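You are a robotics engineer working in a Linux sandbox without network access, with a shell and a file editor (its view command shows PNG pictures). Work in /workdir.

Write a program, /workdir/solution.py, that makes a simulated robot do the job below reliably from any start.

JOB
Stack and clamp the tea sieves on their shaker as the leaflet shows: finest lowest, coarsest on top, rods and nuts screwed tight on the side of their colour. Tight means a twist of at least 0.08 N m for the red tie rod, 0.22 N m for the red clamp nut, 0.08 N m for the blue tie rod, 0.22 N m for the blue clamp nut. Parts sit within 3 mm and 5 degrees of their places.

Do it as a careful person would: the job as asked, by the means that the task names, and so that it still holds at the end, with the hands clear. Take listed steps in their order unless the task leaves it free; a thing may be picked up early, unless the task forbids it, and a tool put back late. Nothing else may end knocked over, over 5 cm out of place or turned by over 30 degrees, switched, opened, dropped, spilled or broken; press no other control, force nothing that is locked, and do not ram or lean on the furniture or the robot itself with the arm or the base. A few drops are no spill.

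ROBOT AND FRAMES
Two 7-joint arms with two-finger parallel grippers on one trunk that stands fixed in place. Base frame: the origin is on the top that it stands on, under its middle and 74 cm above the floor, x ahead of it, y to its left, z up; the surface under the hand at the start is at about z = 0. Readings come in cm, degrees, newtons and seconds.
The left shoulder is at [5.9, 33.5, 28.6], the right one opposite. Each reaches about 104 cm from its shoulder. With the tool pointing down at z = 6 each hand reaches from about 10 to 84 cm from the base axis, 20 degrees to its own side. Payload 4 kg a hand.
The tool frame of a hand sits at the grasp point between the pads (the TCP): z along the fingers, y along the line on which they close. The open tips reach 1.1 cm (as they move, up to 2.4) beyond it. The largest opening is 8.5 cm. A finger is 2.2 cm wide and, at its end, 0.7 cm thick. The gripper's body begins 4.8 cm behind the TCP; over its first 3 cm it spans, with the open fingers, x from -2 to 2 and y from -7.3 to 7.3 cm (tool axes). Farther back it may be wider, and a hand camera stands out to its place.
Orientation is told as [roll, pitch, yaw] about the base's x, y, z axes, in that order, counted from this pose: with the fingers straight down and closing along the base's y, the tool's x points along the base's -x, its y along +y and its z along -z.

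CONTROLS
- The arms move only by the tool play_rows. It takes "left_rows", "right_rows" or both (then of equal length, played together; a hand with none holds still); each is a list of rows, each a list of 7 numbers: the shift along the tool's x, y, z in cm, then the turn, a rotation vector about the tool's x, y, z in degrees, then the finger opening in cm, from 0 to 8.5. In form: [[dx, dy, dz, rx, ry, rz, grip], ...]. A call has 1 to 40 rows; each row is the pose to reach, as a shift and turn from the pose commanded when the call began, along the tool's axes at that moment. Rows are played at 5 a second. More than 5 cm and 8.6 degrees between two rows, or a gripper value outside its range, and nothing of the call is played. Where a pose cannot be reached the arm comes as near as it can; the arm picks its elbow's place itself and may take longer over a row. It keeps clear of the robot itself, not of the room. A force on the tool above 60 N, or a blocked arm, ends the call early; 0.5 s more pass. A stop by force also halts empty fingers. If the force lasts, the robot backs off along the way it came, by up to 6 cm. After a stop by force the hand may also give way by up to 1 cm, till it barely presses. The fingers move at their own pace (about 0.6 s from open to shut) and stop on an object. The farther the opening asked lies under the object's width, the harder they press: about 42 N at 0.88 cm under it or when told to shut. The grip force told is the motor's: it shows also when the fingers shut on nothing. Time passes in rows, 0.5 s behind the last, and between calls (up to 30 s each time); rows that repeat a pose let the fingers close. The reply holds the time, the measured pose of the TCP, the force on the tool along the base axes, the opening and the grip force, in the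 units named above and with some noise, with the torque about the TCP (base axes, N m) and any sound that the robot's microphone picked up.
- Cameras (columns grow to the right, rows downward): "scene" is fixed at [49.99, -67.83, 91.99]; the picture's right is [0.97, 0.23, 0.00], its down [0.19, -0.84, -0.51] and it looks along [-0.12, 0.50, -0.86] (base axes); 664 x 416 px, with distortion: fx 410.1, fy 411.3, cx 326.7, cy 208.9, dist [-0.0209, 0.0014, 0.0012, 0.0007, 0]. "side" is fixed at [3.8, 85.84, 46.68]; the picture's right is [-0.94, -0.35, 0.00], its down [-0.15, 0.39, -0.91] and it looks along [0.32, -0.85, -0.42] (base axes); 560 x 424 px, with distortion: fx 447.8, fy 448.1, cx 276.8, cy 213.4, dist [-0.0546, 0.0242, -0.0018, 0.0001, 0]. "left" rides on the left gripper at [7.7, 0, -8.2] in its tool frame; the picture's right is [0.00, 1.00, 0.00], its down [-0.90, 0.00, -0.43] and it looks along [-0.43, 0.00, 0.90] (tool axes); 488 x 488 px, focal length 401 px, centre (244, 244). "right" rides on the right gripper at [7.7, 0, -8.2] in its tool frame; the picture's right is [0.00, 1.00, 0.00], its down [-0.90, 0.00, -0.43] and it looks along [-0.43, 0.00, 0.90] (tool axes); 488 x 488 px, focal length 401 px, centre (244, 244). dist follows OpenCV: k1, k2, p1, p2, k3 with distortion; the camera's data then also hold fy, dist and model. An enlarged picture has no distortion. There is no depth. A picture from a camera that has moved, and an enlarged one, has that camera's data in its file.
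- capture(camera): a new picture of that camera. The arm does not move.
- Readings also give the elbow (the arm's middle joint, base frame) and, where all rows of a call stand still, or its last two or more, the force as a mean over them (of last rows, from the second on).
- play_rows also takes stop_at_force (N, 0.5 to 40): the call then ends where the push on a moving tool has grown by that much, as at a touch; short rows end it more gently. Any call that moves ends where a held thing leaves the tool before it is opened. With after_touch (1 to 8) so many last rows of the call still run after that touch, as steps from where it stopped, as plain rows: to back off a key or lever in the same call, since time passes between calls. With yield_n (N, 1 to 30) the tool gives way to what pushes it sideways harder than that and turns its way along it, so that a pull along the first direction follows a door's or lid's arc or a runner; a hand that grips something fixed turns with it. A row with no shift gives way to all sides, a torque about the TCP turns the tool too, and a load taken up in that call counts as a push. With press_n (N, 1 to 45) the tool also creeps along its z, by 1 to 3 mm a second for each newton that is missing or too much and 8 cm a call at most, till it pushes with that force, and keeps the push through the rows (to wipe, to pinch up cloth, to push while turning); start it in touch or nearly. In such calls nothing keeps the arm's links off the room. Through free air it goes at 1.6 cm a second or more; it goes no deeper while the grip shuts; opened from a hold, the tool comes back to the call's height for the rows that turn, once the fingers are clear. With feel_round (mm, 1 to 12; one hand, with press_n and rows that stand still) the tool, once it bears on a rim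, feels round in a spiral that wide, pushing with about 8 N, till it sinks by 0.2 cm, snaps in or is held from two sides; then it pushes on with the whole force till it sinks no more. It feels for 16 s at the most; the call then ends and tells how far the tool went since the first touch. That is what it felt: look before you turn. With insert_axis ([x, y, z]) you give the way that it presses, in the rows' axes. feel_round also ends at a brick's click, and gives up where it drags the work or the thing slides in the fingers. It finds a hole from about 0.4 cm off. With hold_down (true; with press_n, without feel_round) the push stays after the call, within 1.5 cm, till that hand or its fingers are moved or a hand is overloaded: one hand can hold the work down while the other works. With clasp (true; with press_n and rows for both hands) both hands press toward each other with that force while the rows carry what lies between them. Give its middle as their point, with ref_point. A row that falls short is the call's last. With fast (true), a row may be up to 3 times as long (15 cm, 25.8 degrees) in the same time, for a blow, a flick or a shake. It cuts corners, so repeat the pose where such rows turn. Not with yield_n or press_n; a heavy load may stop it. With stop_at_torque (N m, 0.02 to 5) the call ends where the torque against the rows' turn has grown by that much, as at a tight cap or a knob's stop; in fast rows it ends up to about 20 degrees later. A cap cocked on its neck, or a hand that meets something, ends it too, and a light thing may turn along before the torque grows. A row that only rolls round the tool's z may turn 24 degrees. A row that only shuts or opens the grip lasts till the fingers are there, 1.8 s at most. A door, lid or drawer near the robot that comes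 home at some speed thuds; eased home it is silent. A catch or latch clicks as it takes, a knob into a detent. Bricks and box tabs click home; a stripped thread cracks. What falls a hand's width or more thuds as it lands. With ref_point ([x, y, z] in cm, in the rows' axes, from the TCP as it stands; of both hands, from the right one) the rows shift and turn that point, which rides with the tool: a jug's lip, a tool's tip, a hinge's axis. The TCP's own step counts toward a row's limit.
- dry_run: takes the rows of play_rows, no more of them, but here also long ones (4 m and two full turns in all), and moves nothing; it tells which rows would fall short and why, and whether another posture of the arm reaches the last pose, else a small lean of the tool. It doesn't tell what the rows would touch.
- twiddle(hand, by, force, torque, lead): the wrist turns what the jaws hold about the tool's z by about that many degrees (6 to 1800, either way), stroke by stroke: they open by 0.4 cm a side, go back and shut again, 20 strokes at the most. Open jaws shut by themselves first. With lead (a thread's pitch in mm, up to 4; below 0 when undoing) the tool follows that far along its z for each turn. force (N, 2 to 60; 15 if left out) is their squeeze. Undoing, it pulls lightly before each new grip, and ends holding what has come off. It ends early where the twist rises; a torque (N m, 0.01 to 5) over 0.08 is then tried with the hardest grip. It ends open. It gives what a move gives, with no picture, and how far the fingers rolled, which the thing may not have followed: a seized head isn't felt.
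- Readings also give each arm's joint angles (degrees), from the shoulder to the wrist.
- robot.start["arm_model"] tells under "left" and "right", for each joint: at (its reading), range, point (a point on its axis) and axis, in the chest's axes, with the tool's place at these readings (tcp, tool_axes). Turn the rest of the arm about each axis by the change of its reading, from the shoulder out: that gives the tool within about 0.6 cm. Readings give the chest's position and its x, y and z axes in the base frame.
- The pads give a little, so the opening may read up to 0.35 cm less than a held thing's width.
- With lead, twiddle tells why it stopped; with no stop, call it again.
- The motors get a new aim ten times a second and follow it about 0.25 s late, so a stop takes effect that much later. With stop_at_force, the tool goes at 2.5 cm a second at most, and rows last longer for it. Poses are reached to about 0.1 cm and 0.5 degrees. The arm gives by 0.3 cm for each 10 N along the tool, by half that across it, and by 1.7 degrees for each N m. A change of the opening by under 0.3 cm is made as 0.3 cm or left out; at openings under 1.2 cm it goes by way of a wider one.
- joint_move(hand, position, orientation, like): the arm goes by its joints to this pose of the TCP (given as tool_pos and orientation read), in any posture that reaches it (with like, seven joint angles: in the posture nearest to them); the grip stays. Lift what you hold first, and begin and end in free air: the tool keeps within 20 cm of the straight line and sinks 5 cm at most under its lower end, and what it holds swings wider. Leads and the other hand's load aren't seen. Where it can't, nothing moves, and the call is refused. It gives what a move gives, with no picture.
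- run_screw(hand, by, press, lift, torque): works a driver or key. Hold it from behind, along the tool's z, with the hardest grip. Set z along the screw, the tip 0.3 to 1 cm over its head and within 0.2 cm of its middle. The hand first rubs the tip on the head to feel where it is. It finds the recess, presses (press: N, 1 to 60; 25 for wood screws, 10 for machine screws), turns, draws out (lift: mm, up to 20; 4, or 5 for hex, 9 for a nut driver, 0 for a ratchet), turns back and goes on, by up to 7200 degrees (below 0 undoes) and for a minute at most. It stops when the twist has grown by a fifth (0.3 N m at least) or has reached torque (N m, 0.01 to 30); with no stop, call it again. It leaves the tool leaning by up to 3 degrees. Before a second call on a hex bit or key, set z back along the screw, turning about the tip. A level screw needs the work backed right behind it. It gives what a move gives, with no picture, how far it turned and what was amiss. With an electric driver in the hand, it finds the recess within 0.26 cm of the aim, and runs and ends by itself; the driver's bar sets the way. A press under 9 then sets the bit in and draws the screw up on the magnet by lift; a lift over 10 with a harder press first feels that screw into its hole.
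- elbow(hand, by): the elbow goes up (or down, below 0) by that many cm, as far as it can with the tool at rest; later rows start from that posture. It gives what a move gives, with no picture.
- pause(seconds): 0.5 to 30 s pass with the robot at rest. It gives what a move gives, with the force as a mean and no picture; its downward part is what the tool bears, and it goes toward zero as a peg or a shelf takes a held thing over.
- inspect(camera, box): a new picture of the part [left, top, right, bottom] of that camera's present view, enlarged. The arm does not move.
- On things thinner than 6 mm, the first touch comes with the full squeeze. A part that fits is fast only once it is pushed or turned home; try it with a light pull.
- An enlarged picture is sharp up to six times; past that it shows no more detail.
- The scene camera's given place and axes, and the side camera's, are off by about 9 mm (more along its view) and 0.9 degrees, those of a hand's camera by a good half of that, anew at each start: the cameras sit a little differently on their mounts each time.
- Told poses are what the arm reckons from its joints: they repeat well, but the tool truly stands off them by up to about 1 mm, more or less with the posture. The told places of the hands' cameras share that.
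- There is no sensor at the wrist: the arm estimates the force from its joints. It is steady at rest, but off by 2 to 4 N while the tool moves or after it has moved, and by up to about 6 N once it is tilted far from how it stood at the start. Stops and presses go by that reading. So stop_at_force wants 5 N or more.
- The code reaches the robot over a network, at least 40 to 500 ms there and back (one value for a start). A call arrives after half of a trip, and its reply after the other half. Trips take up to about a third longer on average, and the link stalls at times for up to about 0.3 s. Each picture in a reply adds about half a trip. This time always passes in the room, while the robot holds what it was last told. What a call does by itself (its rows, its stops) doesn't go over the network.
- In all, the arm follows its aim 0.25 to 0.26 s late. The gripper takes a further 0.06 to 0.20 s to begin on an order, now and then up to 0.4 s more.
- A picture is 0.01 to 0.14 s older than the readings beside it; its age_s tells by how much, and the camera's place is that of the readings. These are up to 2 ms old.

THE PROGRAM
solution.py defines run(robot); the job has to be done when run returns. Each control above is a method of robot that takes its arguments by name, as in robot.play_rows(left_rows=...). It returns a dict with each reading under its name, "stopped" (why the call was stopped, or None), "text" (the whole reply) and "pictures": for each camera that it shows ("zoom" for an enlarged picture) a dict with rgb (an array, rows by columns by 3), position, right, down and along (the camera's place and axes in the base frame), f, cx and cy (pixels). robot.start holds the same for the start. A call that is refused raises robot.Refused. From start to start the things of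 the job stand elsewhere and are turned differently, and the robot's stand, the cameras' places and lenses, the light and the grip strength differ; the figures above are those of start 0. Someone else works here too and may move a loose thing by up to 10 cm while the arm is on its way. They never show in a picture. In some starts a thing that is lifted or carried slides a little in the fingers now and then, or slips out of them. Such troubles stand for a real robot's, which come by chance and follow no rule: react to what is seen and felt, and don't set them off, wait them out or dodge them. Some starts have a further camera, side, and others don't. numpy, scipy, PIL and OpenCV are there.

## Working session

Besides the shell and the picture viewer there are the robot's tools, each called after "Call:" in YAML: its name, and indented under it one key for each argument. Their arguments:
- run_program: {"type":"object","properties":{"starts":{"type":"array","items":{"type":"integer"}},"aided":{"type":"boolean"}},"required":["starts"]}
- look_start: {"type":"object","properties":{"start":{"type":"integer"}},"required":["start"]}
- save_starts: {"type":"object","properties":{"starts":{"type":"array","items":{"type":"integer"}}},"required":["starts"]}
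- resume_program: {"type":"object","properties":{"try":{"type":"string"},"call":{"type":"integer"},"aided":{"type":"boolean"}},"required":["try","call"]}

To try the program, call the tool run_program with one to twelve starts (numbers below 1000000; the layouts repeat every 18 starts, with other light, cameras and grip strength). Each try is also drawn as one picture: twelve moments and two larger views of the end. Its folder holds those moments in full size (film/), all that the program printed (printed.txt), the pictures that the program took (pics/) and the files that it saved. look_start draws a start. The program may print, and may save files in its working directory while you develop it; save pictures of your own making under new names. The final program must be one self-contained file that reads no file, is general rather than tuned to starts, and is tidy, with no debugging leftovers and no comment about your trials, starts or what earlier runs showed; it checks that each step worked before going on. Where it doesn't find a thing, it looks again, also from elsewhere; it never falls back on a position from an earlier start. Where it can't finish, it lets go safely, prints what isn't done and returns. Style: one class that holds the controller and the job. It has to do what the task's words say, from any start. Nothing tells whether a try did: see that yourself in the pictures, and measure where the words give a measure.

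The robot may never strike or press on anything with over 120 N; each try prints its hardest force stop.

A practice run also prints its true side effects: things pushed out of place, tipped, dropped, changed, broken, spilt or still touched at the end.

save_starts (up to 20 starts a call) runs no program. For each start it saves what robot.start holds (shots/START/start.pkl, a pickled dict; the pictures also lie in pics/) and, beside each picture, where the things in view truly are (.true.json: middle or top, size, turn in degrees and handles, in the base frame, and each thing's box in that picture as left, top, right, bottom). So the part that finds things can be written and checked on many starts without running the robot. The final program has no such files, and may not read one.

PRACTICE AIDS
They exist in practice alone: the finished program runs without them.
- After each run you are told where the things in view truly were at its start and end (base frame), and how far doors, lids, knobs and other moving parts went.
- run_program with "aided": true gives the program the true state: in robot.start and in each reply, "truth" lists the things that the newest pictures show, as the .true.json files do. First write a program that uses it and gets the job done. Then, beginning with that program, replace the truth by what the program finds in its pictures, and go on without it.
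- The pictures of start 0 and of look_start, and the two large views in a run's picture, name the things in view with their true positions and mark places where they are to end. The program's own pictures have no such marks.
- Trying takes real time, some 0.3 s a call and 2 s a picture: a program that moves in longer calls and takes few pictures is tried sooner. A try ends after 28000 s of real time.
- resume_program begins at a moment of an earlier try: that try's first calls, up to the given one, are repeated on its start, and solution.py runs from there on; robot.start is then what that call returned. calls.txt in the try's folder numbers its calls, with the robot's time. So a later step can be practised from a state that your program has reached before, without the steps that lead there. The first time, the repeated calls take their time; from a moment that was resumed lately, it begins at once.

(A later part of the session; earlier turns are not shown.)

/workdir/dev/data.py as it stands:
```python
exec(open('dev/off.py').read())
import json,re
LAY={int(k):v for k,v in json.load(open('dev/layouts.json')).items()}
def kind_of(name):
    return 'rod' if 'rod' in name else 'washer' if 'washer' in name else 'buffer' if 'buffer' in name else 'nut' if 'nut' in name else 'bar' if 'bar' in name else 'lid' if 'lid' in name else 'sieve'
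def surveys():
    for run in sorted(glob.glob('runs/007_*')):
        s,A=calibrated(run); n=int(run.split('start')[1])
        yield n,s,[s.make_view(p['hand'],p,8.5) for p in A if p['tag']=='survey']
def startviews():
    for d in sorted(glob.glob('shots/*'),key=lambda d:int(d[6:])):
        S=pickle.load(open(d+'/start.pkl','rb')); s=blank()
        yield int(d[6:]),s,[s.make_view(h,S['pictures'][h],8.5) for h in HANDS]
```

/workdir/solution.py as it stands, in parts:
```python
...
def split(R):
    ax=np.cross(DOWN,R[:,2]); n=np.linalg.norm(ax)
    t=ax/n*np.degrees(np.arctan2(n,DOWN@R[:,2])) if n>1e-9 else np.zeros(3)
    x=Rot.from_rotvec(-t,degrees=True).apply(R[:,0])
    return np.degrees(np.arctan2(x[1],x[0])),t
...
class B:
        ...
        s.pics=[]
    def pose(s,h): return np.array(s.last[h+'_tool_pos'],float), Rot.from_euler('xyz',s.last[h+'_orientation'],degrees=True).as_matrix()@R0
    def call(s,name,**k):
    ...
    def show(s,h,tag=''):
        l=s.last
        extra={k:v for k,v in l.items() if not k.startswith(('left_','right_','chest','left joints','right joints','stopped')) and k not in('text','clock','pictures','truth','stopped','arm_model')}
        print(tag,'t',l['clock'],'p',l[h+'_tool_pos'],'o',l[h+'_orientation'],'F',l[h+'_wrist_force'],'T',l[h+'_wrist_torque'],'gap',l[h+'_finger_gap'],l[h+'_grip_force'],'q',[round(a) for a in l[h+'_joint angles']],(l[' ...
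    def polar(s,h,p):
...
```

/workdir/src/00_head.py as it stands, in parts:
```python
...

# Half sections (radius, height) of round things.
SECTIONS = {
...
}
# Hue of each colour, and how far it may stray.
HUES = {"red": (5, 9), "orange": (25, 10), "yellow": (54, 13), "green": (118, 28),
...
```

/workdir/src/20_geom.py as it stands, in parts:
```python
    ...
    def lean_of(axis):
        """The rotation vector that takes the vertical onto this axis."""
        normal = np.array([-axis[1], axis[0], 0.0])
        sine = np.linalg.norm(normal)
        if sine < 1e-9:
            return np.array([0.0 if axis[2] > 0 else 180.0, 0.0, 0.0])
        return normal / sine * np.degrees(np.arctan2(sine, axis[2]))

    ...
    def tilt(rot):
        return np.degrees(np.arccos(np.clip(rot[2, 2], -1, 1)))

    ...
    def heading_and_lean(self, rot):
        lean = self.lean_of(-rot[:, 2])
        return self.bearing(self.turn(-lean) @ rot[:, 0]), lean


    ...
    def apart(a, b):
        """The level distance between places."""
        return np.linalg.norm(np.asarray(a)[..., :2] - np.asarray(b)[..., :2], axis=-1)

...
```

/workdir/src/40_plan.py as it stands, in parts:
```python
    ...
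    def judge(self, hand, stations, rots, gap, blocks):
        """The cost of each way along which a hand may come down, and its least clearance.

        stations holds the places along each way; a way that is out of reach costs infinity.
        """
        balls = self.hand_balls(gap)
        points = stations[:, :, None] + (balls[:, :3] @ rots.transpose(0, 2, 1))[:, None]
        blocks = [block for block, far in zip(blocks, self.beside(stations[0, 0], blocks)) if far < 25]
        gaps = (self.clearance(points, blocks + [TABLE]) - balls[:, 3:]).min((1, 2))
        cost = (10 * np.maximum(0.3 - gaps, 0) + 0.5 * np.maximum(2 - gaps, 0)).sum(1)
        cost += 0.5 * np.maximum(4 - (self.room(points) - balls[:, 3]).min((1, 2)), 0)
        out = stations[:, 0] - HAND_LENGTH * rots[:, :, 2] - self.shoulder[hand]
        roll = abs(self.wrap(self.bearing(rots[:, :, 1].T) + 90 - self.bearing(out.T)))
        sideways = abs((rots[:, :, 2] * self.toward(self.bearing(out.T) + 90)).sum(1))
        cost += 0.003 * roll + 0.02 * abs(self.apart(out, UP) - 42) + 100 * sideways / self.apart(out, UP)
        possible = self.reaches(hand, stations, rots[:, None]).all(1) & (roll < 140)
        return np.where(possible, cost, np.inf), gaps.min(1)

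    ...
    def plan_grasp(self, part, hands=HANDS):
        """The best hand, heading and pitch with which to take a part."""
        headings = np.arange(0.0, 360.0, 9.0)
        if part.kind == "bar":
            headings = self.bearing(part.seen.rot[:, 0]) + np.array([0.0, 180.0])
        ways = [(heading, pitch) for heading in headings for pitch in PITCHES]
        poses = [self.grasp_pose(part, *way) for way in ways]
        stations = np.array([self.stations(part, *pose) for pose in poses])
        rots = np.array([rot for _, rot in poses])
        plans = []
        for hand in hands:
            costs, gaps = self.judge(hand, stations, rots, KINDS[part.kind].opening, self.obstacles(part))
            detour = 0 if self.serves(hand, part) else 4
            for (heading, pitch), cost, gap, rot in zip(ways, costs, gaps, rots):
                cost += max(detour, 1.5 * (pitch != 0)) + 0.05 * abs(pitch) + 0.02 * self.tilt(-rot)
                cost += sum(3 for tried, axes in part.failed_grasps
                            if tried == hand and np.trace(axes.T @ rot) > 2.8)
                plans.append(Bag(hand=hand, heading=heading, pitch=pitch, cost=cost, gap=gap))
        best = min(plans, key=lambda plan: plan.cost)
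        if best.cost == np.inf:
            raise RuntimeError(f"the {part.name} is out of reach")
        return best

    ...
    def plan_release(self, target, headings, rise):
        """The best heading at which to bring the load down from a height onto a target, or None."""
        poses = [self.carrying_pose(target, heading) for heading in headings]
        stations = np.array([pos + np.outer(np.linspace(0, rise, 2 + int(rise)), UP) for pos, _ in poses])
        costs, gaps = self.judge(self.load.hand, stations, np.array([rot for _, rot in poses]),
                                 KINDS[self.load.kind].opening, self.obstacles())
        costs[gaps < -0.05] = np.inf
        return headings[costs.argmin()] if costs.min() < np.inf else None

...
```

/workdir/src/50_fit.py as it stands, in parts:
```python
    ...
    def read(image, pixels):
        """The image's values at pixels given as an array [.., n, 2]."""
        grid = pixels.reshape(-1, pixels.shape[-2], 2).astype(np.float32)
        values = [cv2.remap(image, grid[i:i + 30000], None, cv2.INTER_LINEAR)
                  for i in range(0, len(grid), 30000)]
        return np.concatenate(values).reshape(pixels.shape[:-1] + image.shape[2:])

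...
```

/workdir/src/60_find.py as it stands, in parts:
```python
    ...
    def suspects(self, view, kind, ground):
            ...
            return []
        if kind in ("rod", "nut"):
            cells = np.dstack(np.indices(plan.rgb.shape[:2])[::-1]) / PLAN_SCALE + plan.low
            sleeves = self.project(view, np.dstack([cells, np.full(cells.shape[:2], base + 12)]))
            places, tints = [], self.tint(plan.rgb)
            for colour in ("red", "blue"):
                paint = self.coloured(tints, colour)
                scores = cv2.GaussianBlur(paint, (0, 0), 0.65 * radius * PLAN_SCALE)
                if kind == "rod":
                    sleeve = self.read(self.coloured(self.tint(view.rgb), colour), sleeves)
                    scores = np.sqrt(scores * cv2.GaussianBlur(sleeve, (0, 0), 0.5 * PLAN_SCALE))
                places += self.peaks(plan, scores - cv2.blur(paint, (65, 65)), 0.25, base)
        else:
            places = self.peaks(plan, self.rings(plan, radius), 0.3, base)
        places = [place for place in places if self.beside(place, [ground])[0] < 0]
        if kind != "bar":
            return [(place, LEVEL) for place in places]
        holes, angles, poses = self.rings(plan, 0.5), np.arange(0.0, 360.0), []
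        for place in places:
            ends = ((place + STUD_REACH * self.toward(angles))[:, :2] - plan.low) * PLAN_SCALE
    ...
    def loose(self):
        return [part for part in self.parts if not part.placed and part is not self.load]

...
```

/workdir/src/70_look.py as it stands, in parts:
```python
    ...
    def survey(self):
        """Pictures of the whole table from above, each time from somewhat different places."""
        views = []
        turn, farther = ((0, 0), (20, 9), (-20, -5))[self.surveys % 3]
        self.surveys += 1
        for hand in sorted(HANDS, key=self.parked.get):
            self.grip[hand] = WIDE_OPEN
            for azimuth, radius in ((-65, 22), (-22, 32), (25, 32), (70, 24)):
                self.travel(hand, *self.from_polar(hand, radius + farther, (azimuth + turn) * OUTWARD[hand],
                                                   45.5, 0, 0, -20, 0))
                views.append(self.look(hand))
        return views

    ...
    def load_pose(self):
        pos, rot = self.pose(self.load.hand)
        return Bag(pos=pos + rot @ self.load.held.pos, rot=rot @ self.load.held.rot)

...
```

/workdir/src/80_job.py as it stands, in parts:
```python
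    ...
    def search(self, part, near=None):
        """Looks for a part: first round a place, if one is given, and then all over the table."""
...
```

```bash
                if self.seated(part.hand, part) is not False:
                    part.placed, part.seen = True, self.seat(part.hand, part)
                    return
                raise RuntimeError(f"the {part.name} does not sit on its seat")
            except RuntimeError as setback:
                print("Setback:", setback)
                self.recover(part)
        raise LookupError(f"the {part.name} does not go on")

    def recover(self, part):
        if self.load:
            self.set_aside()
        elif not part.seen:
            self.search(part, self.pose(part.hand)[0])

    def clamp(self, nuts):
        """Tightens the nuts by turns, a little at a time, so that the bar comes down level."""
        for _ in range(12):
            before = [nut.turned for nut in nuts]
            for nut in nuts:
                self.screw(nut, 130)
            if all(nut.tight and nut.turned < turned + 40 for nut, turned in zip(nuts, before)):
                return
        raise LookupError("the nuts do not get tight")

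    def assemble(self):
        self.prepare()
        for part in self.parts:
            self.install(part)
            if part.kind == "rod":
                self.screw(part, THREADS["rod"].turn + 900)
                if not part.tight:
                    raise LookupError(f"the {part.name} does not get tight")
            elif part.kind == "nut":
                self.screw(part, THREADS["nut"].turn - 100)
        self.clamp([part for part in self.parts if part.kind == "nut"])

    def run(self):
        try:
            self.assemble()
        except (RuntimeError, LookupError) as trouble:
            print("Stopped:", trouble)
        for hand in HANDS:
            self.park(hand)
        undone = [part.name + (" (not tight)" if part.placed else "")
                  for part in self.parts if not (part.placed and part.tight)]
        print("Not done: " + ", ".join(undone) if undone else "The sieves are stacked and clamped.")


def run(robot):
    SieveStacker(robot).run()
E
python3 - <<'E'
t=open('/workdir/src/00_head.py').read()
t=t.replace('''WIDE_OPEN = 8.5
''','''WIDE_OPEN = 8.5
# How far a grasp may be pitched about the line on which the fingers close.
PITCHES = (0, -4, -8, -13, -19, -26, -34, 10, 20, 30)
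''').replace('''# The peg board:''','''SHAKER_SIZE = (10.2, 7.4)
# The headings, counted from the line of the rods, at which a hand passes between them.
BETWEEN_RODS = (57, 123, 237, 303)
# Whatever else stands on the table is taken to be this tall.
CLUTTER_HEIGHT = 30.0
# The peg board:''')
open('/workdir/src/00_head.py','w').write(t)
t=open('/workdir/src/10_init.py').read()
t=t.replace("seen=None, placed=False, turned=0.0, tight=kind not in THREADS)","seen=None, placed=False, turned=0.0, tight=kind not in THREADS,\n                          hand=None, held=None, failed_grasps=[])").replace("        self.things = []\n","        self.things = []\n        self.surveys = 0\n")
open('/workdir/src/10_init.py','w').write(t)
E
cat > dev/t2.py <<'E'
exec(open('dev/data.py').read())
A=pickle.load(open('runs/007_start0/pics.pkl','rb')); s=blank()
for p in A:
    if p['tag']=='survey' and p['hand']=='left': print(s.polar(p['hand'],*p['tool']),p['q'])
for n,s,V in surveys():
    s.learn_table(V); o=[]; t=time.time()
    for p in s.parts:
        g=s.plan_grasp(p); pos,rot=s.grasp_pose(p,g.heading,g.pitch); nb=s.neighbour_in_the_way(p,g)
        p.held=Bag(pos=(p.seen.pos-pos)@rot,rot=rot.T@p.seen.rot); p.hand=g.hand; s.load=p
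        h=s.seat_heading(s.seat(g.hand,p)); s.load=None
        w=s.polar(g.hand,pos,rot)
        o.append(f"{p.kind[:3]}:{g.hand[0]} r{w[0]:.0f} w{w[3]:.0f} p{g.pitch} g{g.gap:.1f} {'RELAY' if h is None else '%.0f'%s.wrap(h-s.azimuth(g.hand,s.axis(g.hand,p.side)))}{' NB '+nb.name if nb else ''}")
        p.placed=True; p.seen=s.seat(g.hand,p)
    print(n,'%.0fs'%(time.time()-t),' | '.join(o))
E
python3 dev/t2.py
```

```text
[ 29.61 -33.37  83.71  12.     6.5    0.     1.  ] 0.93231946 11.2s
  false: stelid:0.31@[12. 14.  0.] blunut:0.32@[ 35. -11.   5.] blunut:0.21@[ 32. -43.   1.]
[ 28.72 -14.6   91.61  12.     6.5    0.     1.  ] 0.63507676 10.2s
  false: blabuf:0.29@[ 47. -14.  -0.] stesie:0.21@[ 70. -38.  -0.] stelid:0.17@[ 70. -38.  -0.] brawas:0.17@[ 32. -17.   2.] brawas:0.17@[35. -1.  0.]
[ 34.69 -50.6   95.18  12.     6.5    0.     1.  ] 0.6529766 10.0s
  false: rednut:0.55@[ 39. -54.   1.] blabuf:0.31@[ 21. -70.  -0.] brawas:0.18@[ 39. -54.   2.]
[ 25.97 -34.84  88.03  12.     6.5    0.     1.  ] 0.4554453 11.2s
  false: stesie:0.26@[27. 45.  0.] blabuf:0.40@[ 30. -45.   1.] blunut:0.20@[ 29. -44.   1.] rednut:0.19@[ 29. -38.   1.] stesie:0.17@[15.  1.  0.] brawas:0.19@[ 29. -38.   2.] brawas:0.15@[47.  7.  0.]
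[30.51 -2.51 92.53 12.    6.5   0.    1.  ] 0.67144895 11.2s
  false: blunut:0.30@[ 35. -12.   1.] blabuf:0.16@[ 35. -12.   1.]
[ 34.78 -44.96  94.69  12.     6.5    0.     1.  ] 0.7263112 9.9s
  false: blunut:0.42@[ 39. -54.   1.] yelsie:0.38@[ 15. -24.   0.] stesie:0.33@[ 15. -24.   0.] rednut:0.19@[ 44. -45.   0.] rednut:0.29@[66. 27.  0.] blabuf:0.20@[ 14. -56.  -0.] stesie:0.30@[45.  4.  0.] brawas:0.15@[ 38. -48.   2.] brawas:0.18@[  7. -11.   0.]
[ 25.6   70.04  45.63   0.31  -0.18 -19.7    0.  ] [-74.3, -21.6, -1.7, 98.6, -1.6, 83.3, 2.2]
[ 33.57  24.89  45.56  -0.11   0.44 -19.9    0.  ] [-57.9, -11.8, -23.9, 91.6, -7.4, 79.4, 9.0]
[ 33.49 -22.1   45.75  -0.02  -0.1  -20.2    0.  ] [-40.1, -16.2, -40.3, 91.2, -17.8, 82.2, 20.7]
[ 23.57 -64.82  45.74   0.2   -0.03 -20.1    0.  ] [-12.5, -33.4, -24.0, 99.3, -29.7, 98.2, 47.6]
0 2s rod:r r27 w-46 p0 g2.1 -6 | rod:r r28 w2 p0 g10.8 -6 | sie:l r48 w89 p0 g1.3 20 | sie:l r30 w-2 p0 g1.3 20 | sie:l r50 w1 p0 g1.2 20 | sie:l r42 w0 p0 g1.3 20 | sie:r r49 w-2 p0 g1.3 -11 | sie:l r35 w31 p0 g1.3 20 | sie:r r72 w-4 p10 g1.1 -11 | lid:l r49 w0 p0 g1.4 20 | bar:r r48 w14 p0 g0.5 RELAY | buf:r r44 w-1 p0 g0.4 39 | buf:l r44 w34 p0 g0.4 -32 | was:l r61 w-2 p0 g0.7 -43 | was:l r66 w0 p0 g0.7 -32 | nut:r r45 w55 p0 g0.5 -6 | nut:l r75 w-17 p10 g0.4 -2
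1 2s rod:r r31 w23 p0 g2.4 -3 | rod:r r28 w-2 p0 g11.0 5 | sie:l r43 w-138 p0 g1.3 -1 | sie:l r25 w36 p-4 g1.2 -1 | sie:r r48 w2 p0 g1.3 -26 | sie:l r46 w-4 p0 g1.4 -1 | sie:l r21 w-4 p-8 g1.2 -1 | sie:l r50 w-113 p0 g1.3 -1 | sie:l r29 w-3 p0 g1.3 -1 | lid:l r44 w-4 p0 g1.4 -1 | bar:r r45 w-138 p0 g0.5 RELAY | buf:l r42 w-4 p0 g0.4 -69 | buf:r r30 w-89 p0 g0.4 35 | was:l r49 w4 p0 g0.6 -54 | was:l r43 w1 p0 g0.7 -34 | nut:l r45 w-76 p0 g0.5 6 | nut:l r65 w46 p-4 g0.4 -4
13 2s rod:r r38 w-4 p0 g2.0 2 | rod:r r42 w3 p0 g11.0 -2 | sie:r r55 w114 p0 g1.3 17 | sie:r r44 w4 p0 g1.3 17 | sie:r r18 w-1 p-19 g1.0 RELAY | sie:r r59 w1 p0 g1.3 17 | sie:r r27 w2 p0 g1.3 17 | sie:r r40 w5 p0 g1.3 17 | sie:r r45 w2 p0 g1.3 17 | lid:r r66 w3 p0 g1.4 17 | bar:r r40 w-87 p0 g0.4 RELAY | buf:r r34 w55 p0 g0.4 62 | buf:r r18 w4 p-19 g0.4 -2 | was:r r29 w-5 p0 g0.7 47 | was:r r26 w-16 p0 g0.7 73 | nut:r r44 w-132 p0 g0.5 2 | nut:r r16 w2 p-19 g0.4 -2
4 2s rod:r r24 w-42 p0 g2.4 -6 | rod:r r26 w-2 p0 g11.0 -7 | sie:l r52 w4 p0 g1.3 -94 | sie:l r30 w-4 p0 g1.3 -94 | sie:r r35 w-30 p0 g1.3 -12 | sie:l r25 w-3 p-4 g1.2 20 | sie:r r48 w1 p0 g1.3 -12 | sie:l r31 w-4 p0 g1.3 20 | sie:r r66 w-33 p0 g1.3 -12 | lid:l r48 w0 p0 g1.4 20 | bar:r r56 w49 p0 g0.4 RELAY NB nut of the red rod | buf:r r44 w-5 p0 g0.4 39 | buf:r r19 w-1 p-13 g0.3 38 | was:l r67 w4 p0 g0.7 -27 | was:l r61 w2 p0 g0.7 -32 | nut:l r49 w-103 p0 g0.5 3 | nut:r r35 w2 p0 g0.5 -7
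7 2s rod:l r48 w-0 p0 g2.5 2 | rod:r r36 w-2 p0 g11.0 -1 | sie:l r45 w-132 p0 g1.3 -17 | sie:l r11 w38 p-34 g0.8 RELAY | sie:l r20 w6 p-13 g1.1 RELAY | sie:l r59 w108 p0 g1.3 -17 | sie:l r27 w3 p0 g1.3 -17 | sie:l r35 w4 p0 g1.3 -17 | sie:l r34 w-2 p0 g1.3 -17 | lid:l r55 w95 p0 g1.4 -17 | bar:l r60 w33 p0 g0.5 RELAY | buf:l r43 w-1 p0 g0.4 -88 | buf:r r42 w8 p0 g0.4 29 | was:l r34 w-2 p0 g0.7 -73 | was:l r39 w3 p0 g0.7 -62 | nut:l r65 w3 p0 g0.5 2 | nut:l r46 w-2 p0 g0.5 -2
8 2s rod:r r36 w-20 p0 g2.3 5 | rod:r r39 w5 p0 g11.0 1 | sie:l r48 w9 p0 g1.2 33 | sie:r r48 w4 p0 g1.3 4 | sie:l r36 w25 p-4 g0.7 33 | sie:r r53 w-1 p0 g1.3 4 | sie:l r43 w-2 p0 g1.3 33 | sie:l r57 w72 p0 g1.3 33 | sie:r r52 w51 p0 g1.3 4 | lid:l r41 w0 p0 g1.4 33 | bar:r r24 w82 p-8 g0.5 RELAY | buf:r r12 w2 p-34 g0.4 RELAY | buf:r r38 w2 p0 g0.4 76 | was:r r25 w-28 p0 g0.7 50 | was:r r27 w2 p0 g0.7 61 | nut:l r44 w-20 p0 g0.5 3 | nut:r r45 w110 p0 g0.4 1
```

```bash
cd /workdir; cat > dev/ed.py <<'E'
import glob
def rep(a,b,n=1):
    hits=[f for f in sorted(glob.glob('/workdir/src/*.py')) if a in open(f).read()]
    c=sum(open(f).read().count(a) for f in hits)
    assert c==n,(c,a)
    for f in hits:
        t=open(f).read(); open(f,'w').write(t.replace(a,b))
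def meth(name,new):
    import re
    for f in sorted(glob.glob('/workdir/src/*.py')):
        t=open(f).read(); m=re.search(r'(    @staticmethod\n)?    def '+name+r'\(.*?(?=\n    (?:def |@static|# ---)|\n\ndef |\Z)',t,re.S)
        if m:
            open(f,'w').write(t[:m.start()]+new.lstrip('\n')+t[m.end():] if new else t[:m.start()-1]+t[m.end():]); return
    assert 0,name
E
python3 - <<'E'
exec(open('dev/ed.py').read())
rep('''        if kind == "rod":
            return [Block(*pose.pos[:2], 0, 0, 0, radius, pose.pos[2] + height)
                    for radius, height in ((1.2, 3.3), (0.8, 14.0), (0.4, size.height))]
''','''        if kind in TIERS:
            return [Block(*pose.pos[:2], 0, 0, 0, radius, pose.pos[2] + height)
                    for radius, height in TIERS[kind]]
''')
rep('''# Hue of each''','''# The stepped parts as cylinders (radius, height).
TIERS = {"rod": ((1.2, 3.3), (0.8, 14.0), (0.4, 18.3)), "lid": ((3.8, 1.0), (0.9, 2.7))}
# Hue of each''')
rep('''        cost += 0.003 * roll + 0.02 * abs(self.apart(out, UP) - 42) + 100 * sideways / self.apart(out, UP)
''','''        radius = np.linalg.norm(out[:, :2], axis=1)
        cost += 0.003 * roll + 0.02 * abs(radius - 40) + 0.12 * np.maximum(radius - 55, 0) + 100 * sideways / radius
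''')
rep('''                cost += max(detour, 1.5 * (pitch != 0)) + 0.05 * abs(pitch) + 0.02 * self.tilt(-rot)
''','''                cost += max(detour, min(abs(pitch) * (0.25 if part.kind == "sieve" else 0.04), 1.2))
                cost += 0.04 * abs(pitch) + 0.02 * self.tilt(-rot)
''')
rep("costs[gaps < -0.05] = np.inf","costs[gaps < 0.15] = np.inf")
rep("((-65, 22), (-22, 32), (25, 32), (70, 24))","((-65, 24), (-22, 34), (25, 34), (70, 26))")
E
cat > dev/tail.py <<'E'


import sys, pickle, time, traceback, zlib
np.set_printoptions(suppress=True, linewidth=250, precision=2, legacy="1.25" if np.__version__ >= "2" else False)
def brief(x, s):
    if isinstance(x, Bag):
        d = vars(x)
        if 'name' in d: return d['name']
        if 'rgb' in d: return 'view#%s' % d.get('n')
        if 'pos' in d and 'rot' in d: return '<%s lean%s%s>' % (d['pos'], s.lean_of(d['rot'][:, 2])[:2].round(1), ' sh%.2f' % d['share'] if 'share' in d else '')
        return '<' + ' '.join('%s=%s' % (k, brief(v, s)) for k, v in d.items()) + '>'
    if isinstance(x, np.ndarray) and x.shape == (3, 3):
        h, l = s.heading_and_lean(x); return 'h%.0f t%.1f' % (h, np.linalg.norm(l))
    if isinstance(x, (float, np.floating)): return '%.2f' % x
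    if isinstance(x, (list, tuple)): return '(' + ','.join(brief(v, s) for v in x[:4]) + ')'
    return str(x)
class Dev(SieveStacker):
    depth = 0; npic = 0; ncall = 0
    def log(s, *a): print('%6.0f' % s.state['clock'], ' ' * s.depth + ' '.join(map(str, a)))
    def call(s, control, **k):
        s.ncall += 1
        try:
            r = super().call(control, **k)
        except RuntimeError as e:
            s.log('!!', s.ncall, control, e, s.state['stopped'], [(s.state[h + '_tool_pos'], s.gap(h)) for h in HANDS if not s.parked[h]], s.state.get('sound')); raise
        h = k.get('hand') or next((h for h in HANDS if h + '_rows' in k), None)
        extra = {a: b for a, b in r.items() if not a.startswith(('left', 'right', 'chest')) and a not in ('text', 'clock', 'pictures', 'truth', 'stopped')}
        if h and (r['stopped'] or extra or 'press_n' in k):
            s.log('*', s.ncall, control, h, s.pose(h)[0], 'F', r[h + '_wrist_force'], 'gap', s.gap(h), 'q7', r[h + '_joint angles'][6], (r['stopped'] or '').replace('the force on the tool changed by as much as was asked', 'ASKED')[:45 if 'as was asked' in (r['stopped'] or '') else 300], extra or '')
        if r.get('pictures'): s.pic = list(r['pictures'].values())[0]
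        return r
    def look(s, hand, *a, **k):
        v = super().look(hand, *a, **k); v.n = s.npic; s.npic += 1
        f = sys._getframe(1); names = []
        while f: names.append(f.f_code.co_name); f = f.f_back
        tag = next(n for n in names if n not in ('look_at', 'traced'))
        p = dict(s.pic, hand=hand, gap=v.gap, tag=tag, mount=s.mount[hand], plate=dict(s.plate), held=s.load and vars(s.load.held), call=s.ncall)
        p['rgb'] = cv2.imencode('.png', np.asarray(p['rgb']))[1]
        with open('views.pkl', 'ab') as o: pickle.dump(p, o)
        return v
    def take_stock(s, views):
        old = {p.name: p.seen.pos for p in s.loose() if p.seen}
        super().take_stock(views)
        s.log('stock', [v.n for v in views], ' '.join('%s:%s' % (p.name.replace(' ', '_'), '%s%.2f' % (p.seen.pos.round(1), p.seen.score) if p.seen else None) for i, p in enumerate(s.loose())
              if i == 0 or not p.seen or p.name not in old or s.apart(old[p.name], p.seen.pos) > 1))
    def measure_load(s):
        r = super().measure_load(); h = s.load.held
        s.log('held view#%d' % (s.npic - 1), r, h.pos, (np.degrees(h.rot[:2, 2])).round(1), 'sh%.2f' % h.share, 'gap', s.gap(s.load.hand), 'bias', s.bias[s.load.hand]); return r
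    def line_up(s, target, heading):
        n = s.ncall; e0 = s.load_pose().pos - target.pos; super().line_up(target, heading); s.aim = target.pos
        s.log('line_up', e0, '->', s.load_pose().pos - target.pos, 'tilt %.1f' % s.tilt(s.load_pose().rot), 'moves', (s.ncall - n) // 2)
    def lower(s, *a):
        r = super().lower(*a); s.log('lower', a, '%.2f' % r, 'off', (s.load_pose().pos - getattr(s, 'aim', 0))[:2], 'gap', s.gap(s.load.hand)); return r
    def install(s, part):
        with open('state_%d.pkl' % s.ncall, 'wb') as o: pickle.dump({k: v for k, v in vars(s).items() if k not in ('robot', 'pic', 'sections', 'state', 'shaker', 'board', 'pegs')} | dict(blocks=[tuple(b) if b else None for b in [s.shaker, s.board] + s.pegs]), o)
        s.log('=====', part.name, 'call', s.ncall); super().install(part)
def _trace(name):
    inner = getattr(Dev, name)
    def traced(s, *a, **k):
        try: r = inner(s, *a, **k)
        except Exception as e:
            s.log(name, *[brief(x, s) for x in a], 'RAISED', e); raise
        s.log(name, *[brief(x, s) for x in a], '->', brief(r, s)); return r
    setattr(Dev, name, traced)
for _n in TRACED:
    if hasattr(Dev, _n): _trace(_n)
def run(robot):
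    real = sys.stdout; sys.stdout = open('log.txt', 'w', buffering=1)
    s = Dev(robot)
    try: s.run()
    except Exception: traceback.print_exc(file=sys.stdout)
    s.log('end; calls', s.ncall, 'pictures', s.npic)
E
cat > dev/build.sh <<'E'
#!/bin/bash
cd /workdir
cat src/*.py > solution.py
if [ "$1" != final ]; then
echo "TRACED='solve_mount plan_grasp measure grasp measure_tip seated screw set_aside search recover put_on turn_over stand_up'.split()" >> solution.py
cat dev/tail.py $1 >> solution.py; fi
python3 -c "exec(open('solution.py').read())"
E
chmod +x dev/build.sh; dev/build.sh; python3 dev/t2.py | tail -6 | sed 's/ g[0-9.]*//g' | cut -c1-420 | head -3
```

```text
0 2s rod:r r27 w-46 p0 -6 | rod:r r28 w2 p0 -6 | sie:l r48 w89 p0 20 | sie:l r30 w-2 p0 20 | sie:l r50 w1 p0 20 | sie:l r42 w0 p0 20 | sie:r r49 w-2 p0 -11 | sie:l r35 w31 p0 20 | sie:l r18 w4 p-19 RELAY | lid:l r49 w0 p0 20 | bar:r r48 w14 p10 46 | buf:r r44 w-1 p0 9 | buf:l r44 w34 p0 -2 | was:r r23 w4 p-4 -6 | was:r r21 w0 p-8 -6 | nut:r r45 w55 p0 -6 | nut:r r22 w-73 p-13 -6
1 2s rod:r r31 w23 p0 -3 | rod:r r28 w-2 p0 5 | sie:l r43 w-138 p0 -1 | sie:l r25 w36 p-4 -1 | sie:r r48 w2 p0 -26 | sie:l r46 w-4 p0 -1 | sie:l r21 w-4 p-8 -1 | sie:l r50 w-113 p0 -1 | sie:l r29 w-3 p0 -1 | lid:l r44 w-4 p0 -1 | bar:r r45 w-138 p0 31 | buf:l r42 w-4 p0 -24 | buf:r r30 w-89 p0 5 | was:r r29 w-3 p0 -3 | was:l r43 w1 p0 -4 | nut:l r45 w-76 p0 6 | nut:l r65 w136 p-4 -4
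13 2s rod:r r38 w-4 p0 2 | rod:r r42 w3 p0 -2 | sie:r r55 w114 p0 17 | sie:r r44 w4 p0 17 | sie:r r18 w-1 p-19 RELAY | sie:r r59 w1 p0 17 | sie:r r27 w2 p0 17 | sie:r r40 w5 p0 17 | sie:r r45 w2 p0 17 | lid:r r66 w3 p0 17 | bar:r r40 w-87 p0 74 | buf:r r34 w55 p0 17 | buf:r r18 w4 p-19 -2 | was:r r29 w-5 p0 2 | was:r r26 w-16 p0 -2 | nut:r r44 w-132 p0 2 | nut:r r16 w2 p-19 -2
```

Call:
run_program:
  starts: [0,4,8]

```text
start 0: the program ran to its end; ended at 914 s after 279 calls; force stops 0; side effects: none; picture: runs/013_start0/film.png
truly, at the start (base frame, cm): steel receiver pan middle [49.3, 12.1, 1.3], turned 22.0 degrees; purple test sieve middle [30.6, 16.5, 1.3], turned -61.0 degrees; blue test sieve middle [12.6, -16.7, 1.3], turned -77.0 degrees; green test sieve middle [46.9, 39.2, 1.3], turned 13.0 degrees; yellow test sieve middle [12.1, 15.2, 1.3], turned 90.0 degrees; orange test sieve middle [14.6, -0.4, 1.3], turned 48.0 degrees; red test sieve middle [23.3, 37.4, 1.3], turned 124.0 degrees; sieve lid middle [54.3, 25.0, 1.4], turned -168.0 degrees; clamp bar middle [54.0, -35.0, 0.6], turned 11.0 degrees; rubber buffer middle [21.4, -8.8, 0.6], turned 109.0 degrees; brass washer middle [27.2, -23.9, 2.0], turned -97.0 degrees; rubber buffer middle [45.6, -52.6, 0.6], turned 87.0 degrees; brass washer middle [26.5, -29.8, 2.0], turned -97.0 degrees; red tie rod middle [32.8, -36.6, 10.1], turned -97.0 degrees; blue tie rod middle [32.1, -42.6, 10.1], turned -97.0 degrees; red clamp nut middle [49.3, -19.5, 0.8], turned 146.0 degrees
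truly, at the end (base frame, cm): steel receiver pan middle [34.4, -5.0, 6.3], turned -74.0 degrees; purple test sieve middle [30.6, 16.5, 1.3], turned -61.0 degrees; blue test sieve middle [12.6, -16.7, 1.3], turned -77.0 degrees; green test sieve middle [46.9, 39.2, 1.3], turned 13.0 degrees; yellow test sieve middle [12.1, 15.2, 1.3], turned 90.0 degrees; orange test sieve middle [14.6, -0.4, 1.3], turned 48.0 degrees; red test sieve middle [23.3, 37.4, 1.3], turned 124.0 degrees; sieve lid middle [54.3, 25.0, 1.4], turned -168.0 degrees; clamp bar middle [54.0, -35.0, 0.6], turned 11.0 degrees; rubber buffer middle [21.4, -8.8, 0.6], turned 109.0 degrees; brass washer middle [27.2, -23.9, 2.0], turned -97.0 degrees; rubber buffer middle [45.6, -52.6, 0.6], turned 87.0 degrees; brass washer middle [26.5, -29.8, 2.0], turned -97.0 degrees; red tie rod middle [34.5, 2.0, 14.2], turned 3.0 degrees; blue tie rod middle [34.5, -12.0, 14.2], turned -46.0 degrees; red clamp nut middle [49.3, -19.5, 0.8], turned 146.0 degrees

start 4: the program ran to its end; ended at 2856 s after 1112 calls; force stops 0; side effects: none; picture: runs/013_start4/film.png
truly, at the start (base frame, cm): steel receiver pan middle [56.4, 21.1, 1.3], turned -1.0 degrees; purple test sieve middle [36.0, 30.3, 1.3], turned -79.0 degrees; blue test sieve middle [15.4, 0.8, 1.3], turned -109.0 degrees; green test sieve middle [27.5, 45.3, 1.3], turned 136.0 degrees; yellow test sieve middle [21.4, 12.7, 1.3], turned 86.0 degrees; orange test sieve middle [32.1, 16.7, 1.3], turned 173.0 degrees; red test sieve middle [19.5, 31.3, 1.3], turned -103.0 degrees; sieve lid middle [54.4, 32.7, 1.4], turned -61.0 degrees; clamp bar middle [50.1, 1.3, 0.6], turned 86.0 degrees; rubber buffer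 middle [48.3, -43.1, 0.6], turned 112.0 degrees; brass washer middle [22.6, -25.9, 2.0], turned -92.0 degrees; rubber buffer middle [23.5, -38.6, 1.6], turned -109.0 degrees; brass washer middle [22.4, -31.9, 2.0], turned -92.0 degrees; red tie rod middle [29.3, -38.1, 10.1], turned -92.0 degrees; blue tie rod middle [29.1, -44.1, 10.1], turned -92.0 degrees; red clamp nut middle [47.4, 6.5, 1.1], turned 112.0 degrees
truly, at the end (base frame, cm): steel receiver pan middle [34.5, -5.1, 6.2], turned -22.0 degrees; purple test sieve middle [34.5, -5.1, 8.1], turned -103.0 degrees; blue test sieve middle [34.5, -5.1, 10.0], turned -121.0 degrees; green test sieve middle [34.4, -5.1, 11.9], turned 77.0 degrees; yellow test sieve middle [34.4, -5.0, 13.8], turned 47.0 degrees; orange test sieve middle [34.5, -5.0, 15.7], turned 176.0 degrees; red test sieve middle [34.5, -5.1, 17.6], turned -125.0 degrees; sieve lid middle [34.5, -5.1, 19.6], turned -95.0 degrees; clamp bar middle [34.5, -5.1, 19.8], turned 89.0 degrees; rubber buffer middle [34.4, -12.0, 21.0], turned 175.0 degrees; brass washer middle [34.4, -12.0, 21.8], turned -81.0 degrees; rubber buffer middle [34.5, 2.0, 21.0], turned -49.0 degrees; brass washer middle [34.4, 2.0, 21.8], turned -65.0 degrees; red tie rod middle [34.5, 2.0, 14.2], turned 7.0 degrees; blue tie rod middle [34.5, -12.0, 14.2], turned -35.0 degrees; red clamp nut middle [34.5, 2.0, 22.8], turned -167.0 degrees

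start 8: the program ran to its end; ended at 399 s after 169 calls; force stops 0; side effects: none; picture: runs/013_start8/film.png
truly, at the start (base frame, cm): steel receiver pan middle [44.7, 5.3, 1.3], turned -119.0 degrees; purple test sieve middle [16.9, 14.0, 1.3], turned 119.0 degrees; blue test sieve middle [12.7, -2.1, 1.3], turned -23.0 degrees; green test sieve middle [29.0, 14.5, 1.3], turned 76.0 degrees; yellow test sieve middle [32.2, -1.0, 1.3], turned 7.0 degrees; red test sieve middle [3.5, 19.0, 1.3], turned 75.0 degrees; sieve lid middle [44.6, 20.3, 1.4], turned 6.0 degrees; clamp bar middle [14.2, -55.8, 0.6], turned 12.0 degrees; rubber buffer middle [27.2, -64.3, 0.6], turned -62.0 degrees; brass washer middle [30.7, -36.3, 2.0], turned -85.0 degrees; rubber buffer middle [9.0, -43.3, 0.6], turned -76.0 degrees; brass washer middle [31.2, -42.3, 2.0], turned -85.0 degrees; red tie rod middle [38.6, -47.7, 10.1], turned -85.0 degrees; blue tie rod middle [39.1, -53.7, 10.1], turned -85.0 degrees; red clamp nut middle [7.3, -10.7, 0.8], turned -170.0 degrees; blue clamp nut middle [46.5, -14.2, 0.8], turned 114.0 degrees
truly, at the end (base frame, cm): steel receiver pan middle [44.7, 5.3, 1.3], turned -119.0 degrees; purple test sieve middle [16.9, 14.0, 1.3], turned 119.0 degrees; blue test sieve middle [12.7, -2.1, 1.3], turned -23.0 degrees; green test sieve middle [29.0, 14.5, 1.3], turned 76.0 degrees; orange test sieve middle [15.1, -23.6, 1.3], turned -115.0 degrees; red test sieve middle [3.5, 19.0, 1.3], turned 75.0 degrees; sieve lid middle [44.6, 20.3, 1.4], turned 6.0 degrees; clamp bar middle [14.2, -55.8, 0.6], turned 12.0 degrees; rubber buffer middle [27.2, -64.3, 0.6], turned -62.0 degrees; brass washer middle [30.7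, -36.3, 2.0], turned -85.0 degrees; rubber buffer middle [9.0, -43.3, 0.6], turned -76.0 degrees; brass washer middle [31.2, -42.3, 2.0], turned -85.0 degrees; red tie rod middle [34.5, -53.0, 2.0], turned 151.0 degrees; blue tie rod middle [39.1, -53.7, 10.1], turned -85.0 degrees; red clamp nut middle [7.3, -10.7, 0.8], turned -170.0 degrees; blue clamp nut middle [46.5, -14.2, 0.8], turned 114.0 degrees
```

```bash
cd /workdir && ls runs | tail -5 && ls runs/013_start0 && wc -l src/*.py && cat runs/013_start0/log.txt | tail -60
```

```text
011_start0
012_start0
013_start0
013_start4
013_start8
calls.txt
film
film.png
log.txt
pics
printed.txt
solution.py
state_114.pkl
state_174.pkl
state_221.pkl
state_67.pkl
views.pkl
  112 src/00_head.py
   24 src/10_init.py
   71 src/20_geom.py
  121 src/30_move.py
  132 src/40_plan.py
  242 src/50_fit.py
  327 src/60_find.py
  124 src/70_look.py
  323 src/80_job.py
 1476 total
   720 ===== receiver pan call 174
   720 plan_grasp receiver pan -> <hand=left heading=63.00 pitch=0 cost=0.78 gap=1.30>
   738 stock [32] receiver_pan:[49.4 12.2  0.1]0.80
   740 measure view#33 sieve <[49.35 12.15  0.09] lean[0.1 0.2]> (0) 0.80 -> <[49.35 12.12  0.04] lean[-0.  0.] sh0.87>
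   740 plan_grasp receiver pan -> <hand=left heading=63.00 pitch=0 cost=0.77 gap=1.31>
   746 measure view#34 sieve <[49.35 12.12  0.04] lean[-0.  0.]> (0) 0.50 -> <[49.35 12.12  0.01] lean[-0.  0.] sh0.85>
   756 grasp receiver pan <hand=left heading=63.00 pitch=0 cost=0.77 gap=1.31> -> True
   762 held view#35 True [ 0.04 -0.    2.37] [-0.1  0. ] sh0.80 gap 7.56 bias [ 0.03  0.03 -0.01]
   773 line_up [0.06 0.05 0.  ] -> [-0.   -0.06 -0.01] tilt 0.2 moves 4
   783 line_up [-0.   -0.06 18.2 ] -> [ 0.03  0.01 -0.03] tilt 0.2 moves 3
   784 held view#36 True [0.05 0.   2.36] [-0.1  0. ] sh0.77 gap 7.56 bias [ 0.01  0.02 -0.  ]
   784 line_up [0.02 0.   0.  ] -> [0.02 0.   0.  ] tilt 0.2 moves 0
   795 line_up [0.02 0.   0.89] -> [-0.04 -0.02 -0.05] tilt 0.2 moves 4
   798 * 217 play_rows left [34.46 -4.93  7.37] F [0.2, -0.1, 0.8] gap 7.56 q7 -45.8 stopped in row 8 (left hand): ASKED; the comm {'stopped in row 8 (left hand)': "the force on the tool changed by as much as was asked; the commanded pose now lies on the row's line, as far along as the tool got"}
   798 lower (5.0, 6) 0.01 off [-0.04  0.01] gap 7.56
   801 put_on -> True
   803 measure view#37 sieve <[34.53 -4.97  5.  ] lean[0. 0.]> (5.00) 0.60 -> <[34.5  -4.93  5.  ] lean[0.1 0. ] sh0.91>
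   803 seated left receiver pan -> True
   803 ===== purple sieve call 221
   803 plan_grasp purple sieve -> <hand=left heading=324.00 pitch=0 cost=0.59 gap=1.25>
   810 stock [38] purple_sieve:None
   815 stock [39] purple_sieve:[30.7 16.5  0.1]0.73
   815 search purple sieve [30.85 16.46 -0.02] -> None
   815 plan_grasp purple sieve -> <hand=left heading=324.00 pitch=0 cost=0.52 gap=1.40>
   821 stock [40] purple_sieve:None
   826 stock [41] purple_sieve:[30.7 16.5  0.1]0.75
   826 search purple sieve [30.66 16.54  0.13] -> None
   826 plan_grasp purple sieve -> <hand=left heading=324.00 pitch=0 cost=0.56 gap=1.33>
   831 stock [42] purple_sieve:None
   836 stock [43] purple_sieve:[30.7 16.5  0.1]0.73
   836 search purple sieve [30.7  16.51  0.06] -> None
   836 plan_grasp purple sieve -> <hand=left heading=324.00 pitch=0 cost=0.52 gap=1.40>
   842 stock [44] purple_sieve:None
   847 stock [45] purple_sieve:[30.7 16.5  0.1]0.70
   847 search purple sieve [30.69 16.53  0.13] -> None
   847 plan_grasp purple sieve -> <hand=left heading=324.00 pitch=0 cost=0.52 gap=1.39>
   853 stock [46] purple_sieve:None
   858 stock [47] purple_sieve:[30.7 16.5  0.1]0.71
   858 search purple sieve [30.68 16.51  0.11] -> None
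   858 plan_grasp purple sieve -> <hand=left heading=324.00 pitch=0 cost=0.53 gap=1.39>
   864 stock [48] purple_sieve:None
   869 stock [49] purple_sieve:[30.7 16.5  0.1]0.71
   869 search purple sieve [30.67 16.52  0.12] -> None
   869 plan_grasp purple sieve -> <hand=left heading=324.00 pitch=0 cost=0.52 gap=1.40>
   875 stock [50] purple_sieve:None
   880 stock [51] purple_sieve:[30.7 16.5  0.1]0.74
   880 search purple sieve [30.67 16.54  0.13] -> None
   880 plan_grasp purple sieve -> <hand=left heading=324.00 pitch=0 cost=0.52 gap=1.39>
   886 stock [52] purple_sieve:None
   891 stock [53] purple_sieve:[30.7 16.5  0.1]0.72
   891 search purple sieve [30.66 16.52  0.13] -> None
   891 plan_grasp purple sieve -> <hand=left heading=324.00 pitch=0 cost=0.52 gap=1.39>
   896 stock [54] purple_sieve:None
   901 stock [55] purple_sieve:[30.7 16.5  0.1]0.70
   901 search purple sieve [30.65 16.52  0.12] -> None
   901 plan_grasp purple sieve -> <hand=left heading=324.00 pitch=0 cost=0.51 gap=1.42>
   907 stock [56] purple_sieve:None
Stopped: the purple sieve cannot be made out
Not done: purple sieve, blue sieve, green sieve, yellow sieve, orange sieve, red sieve, lid, clamp bar, buffer of the red rod, buffer of the blue rod, washer of the red rod, washer of the blue rod, nut of the red rod, nut of the blue rod
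   914 end; calls 279 pictures 57
```

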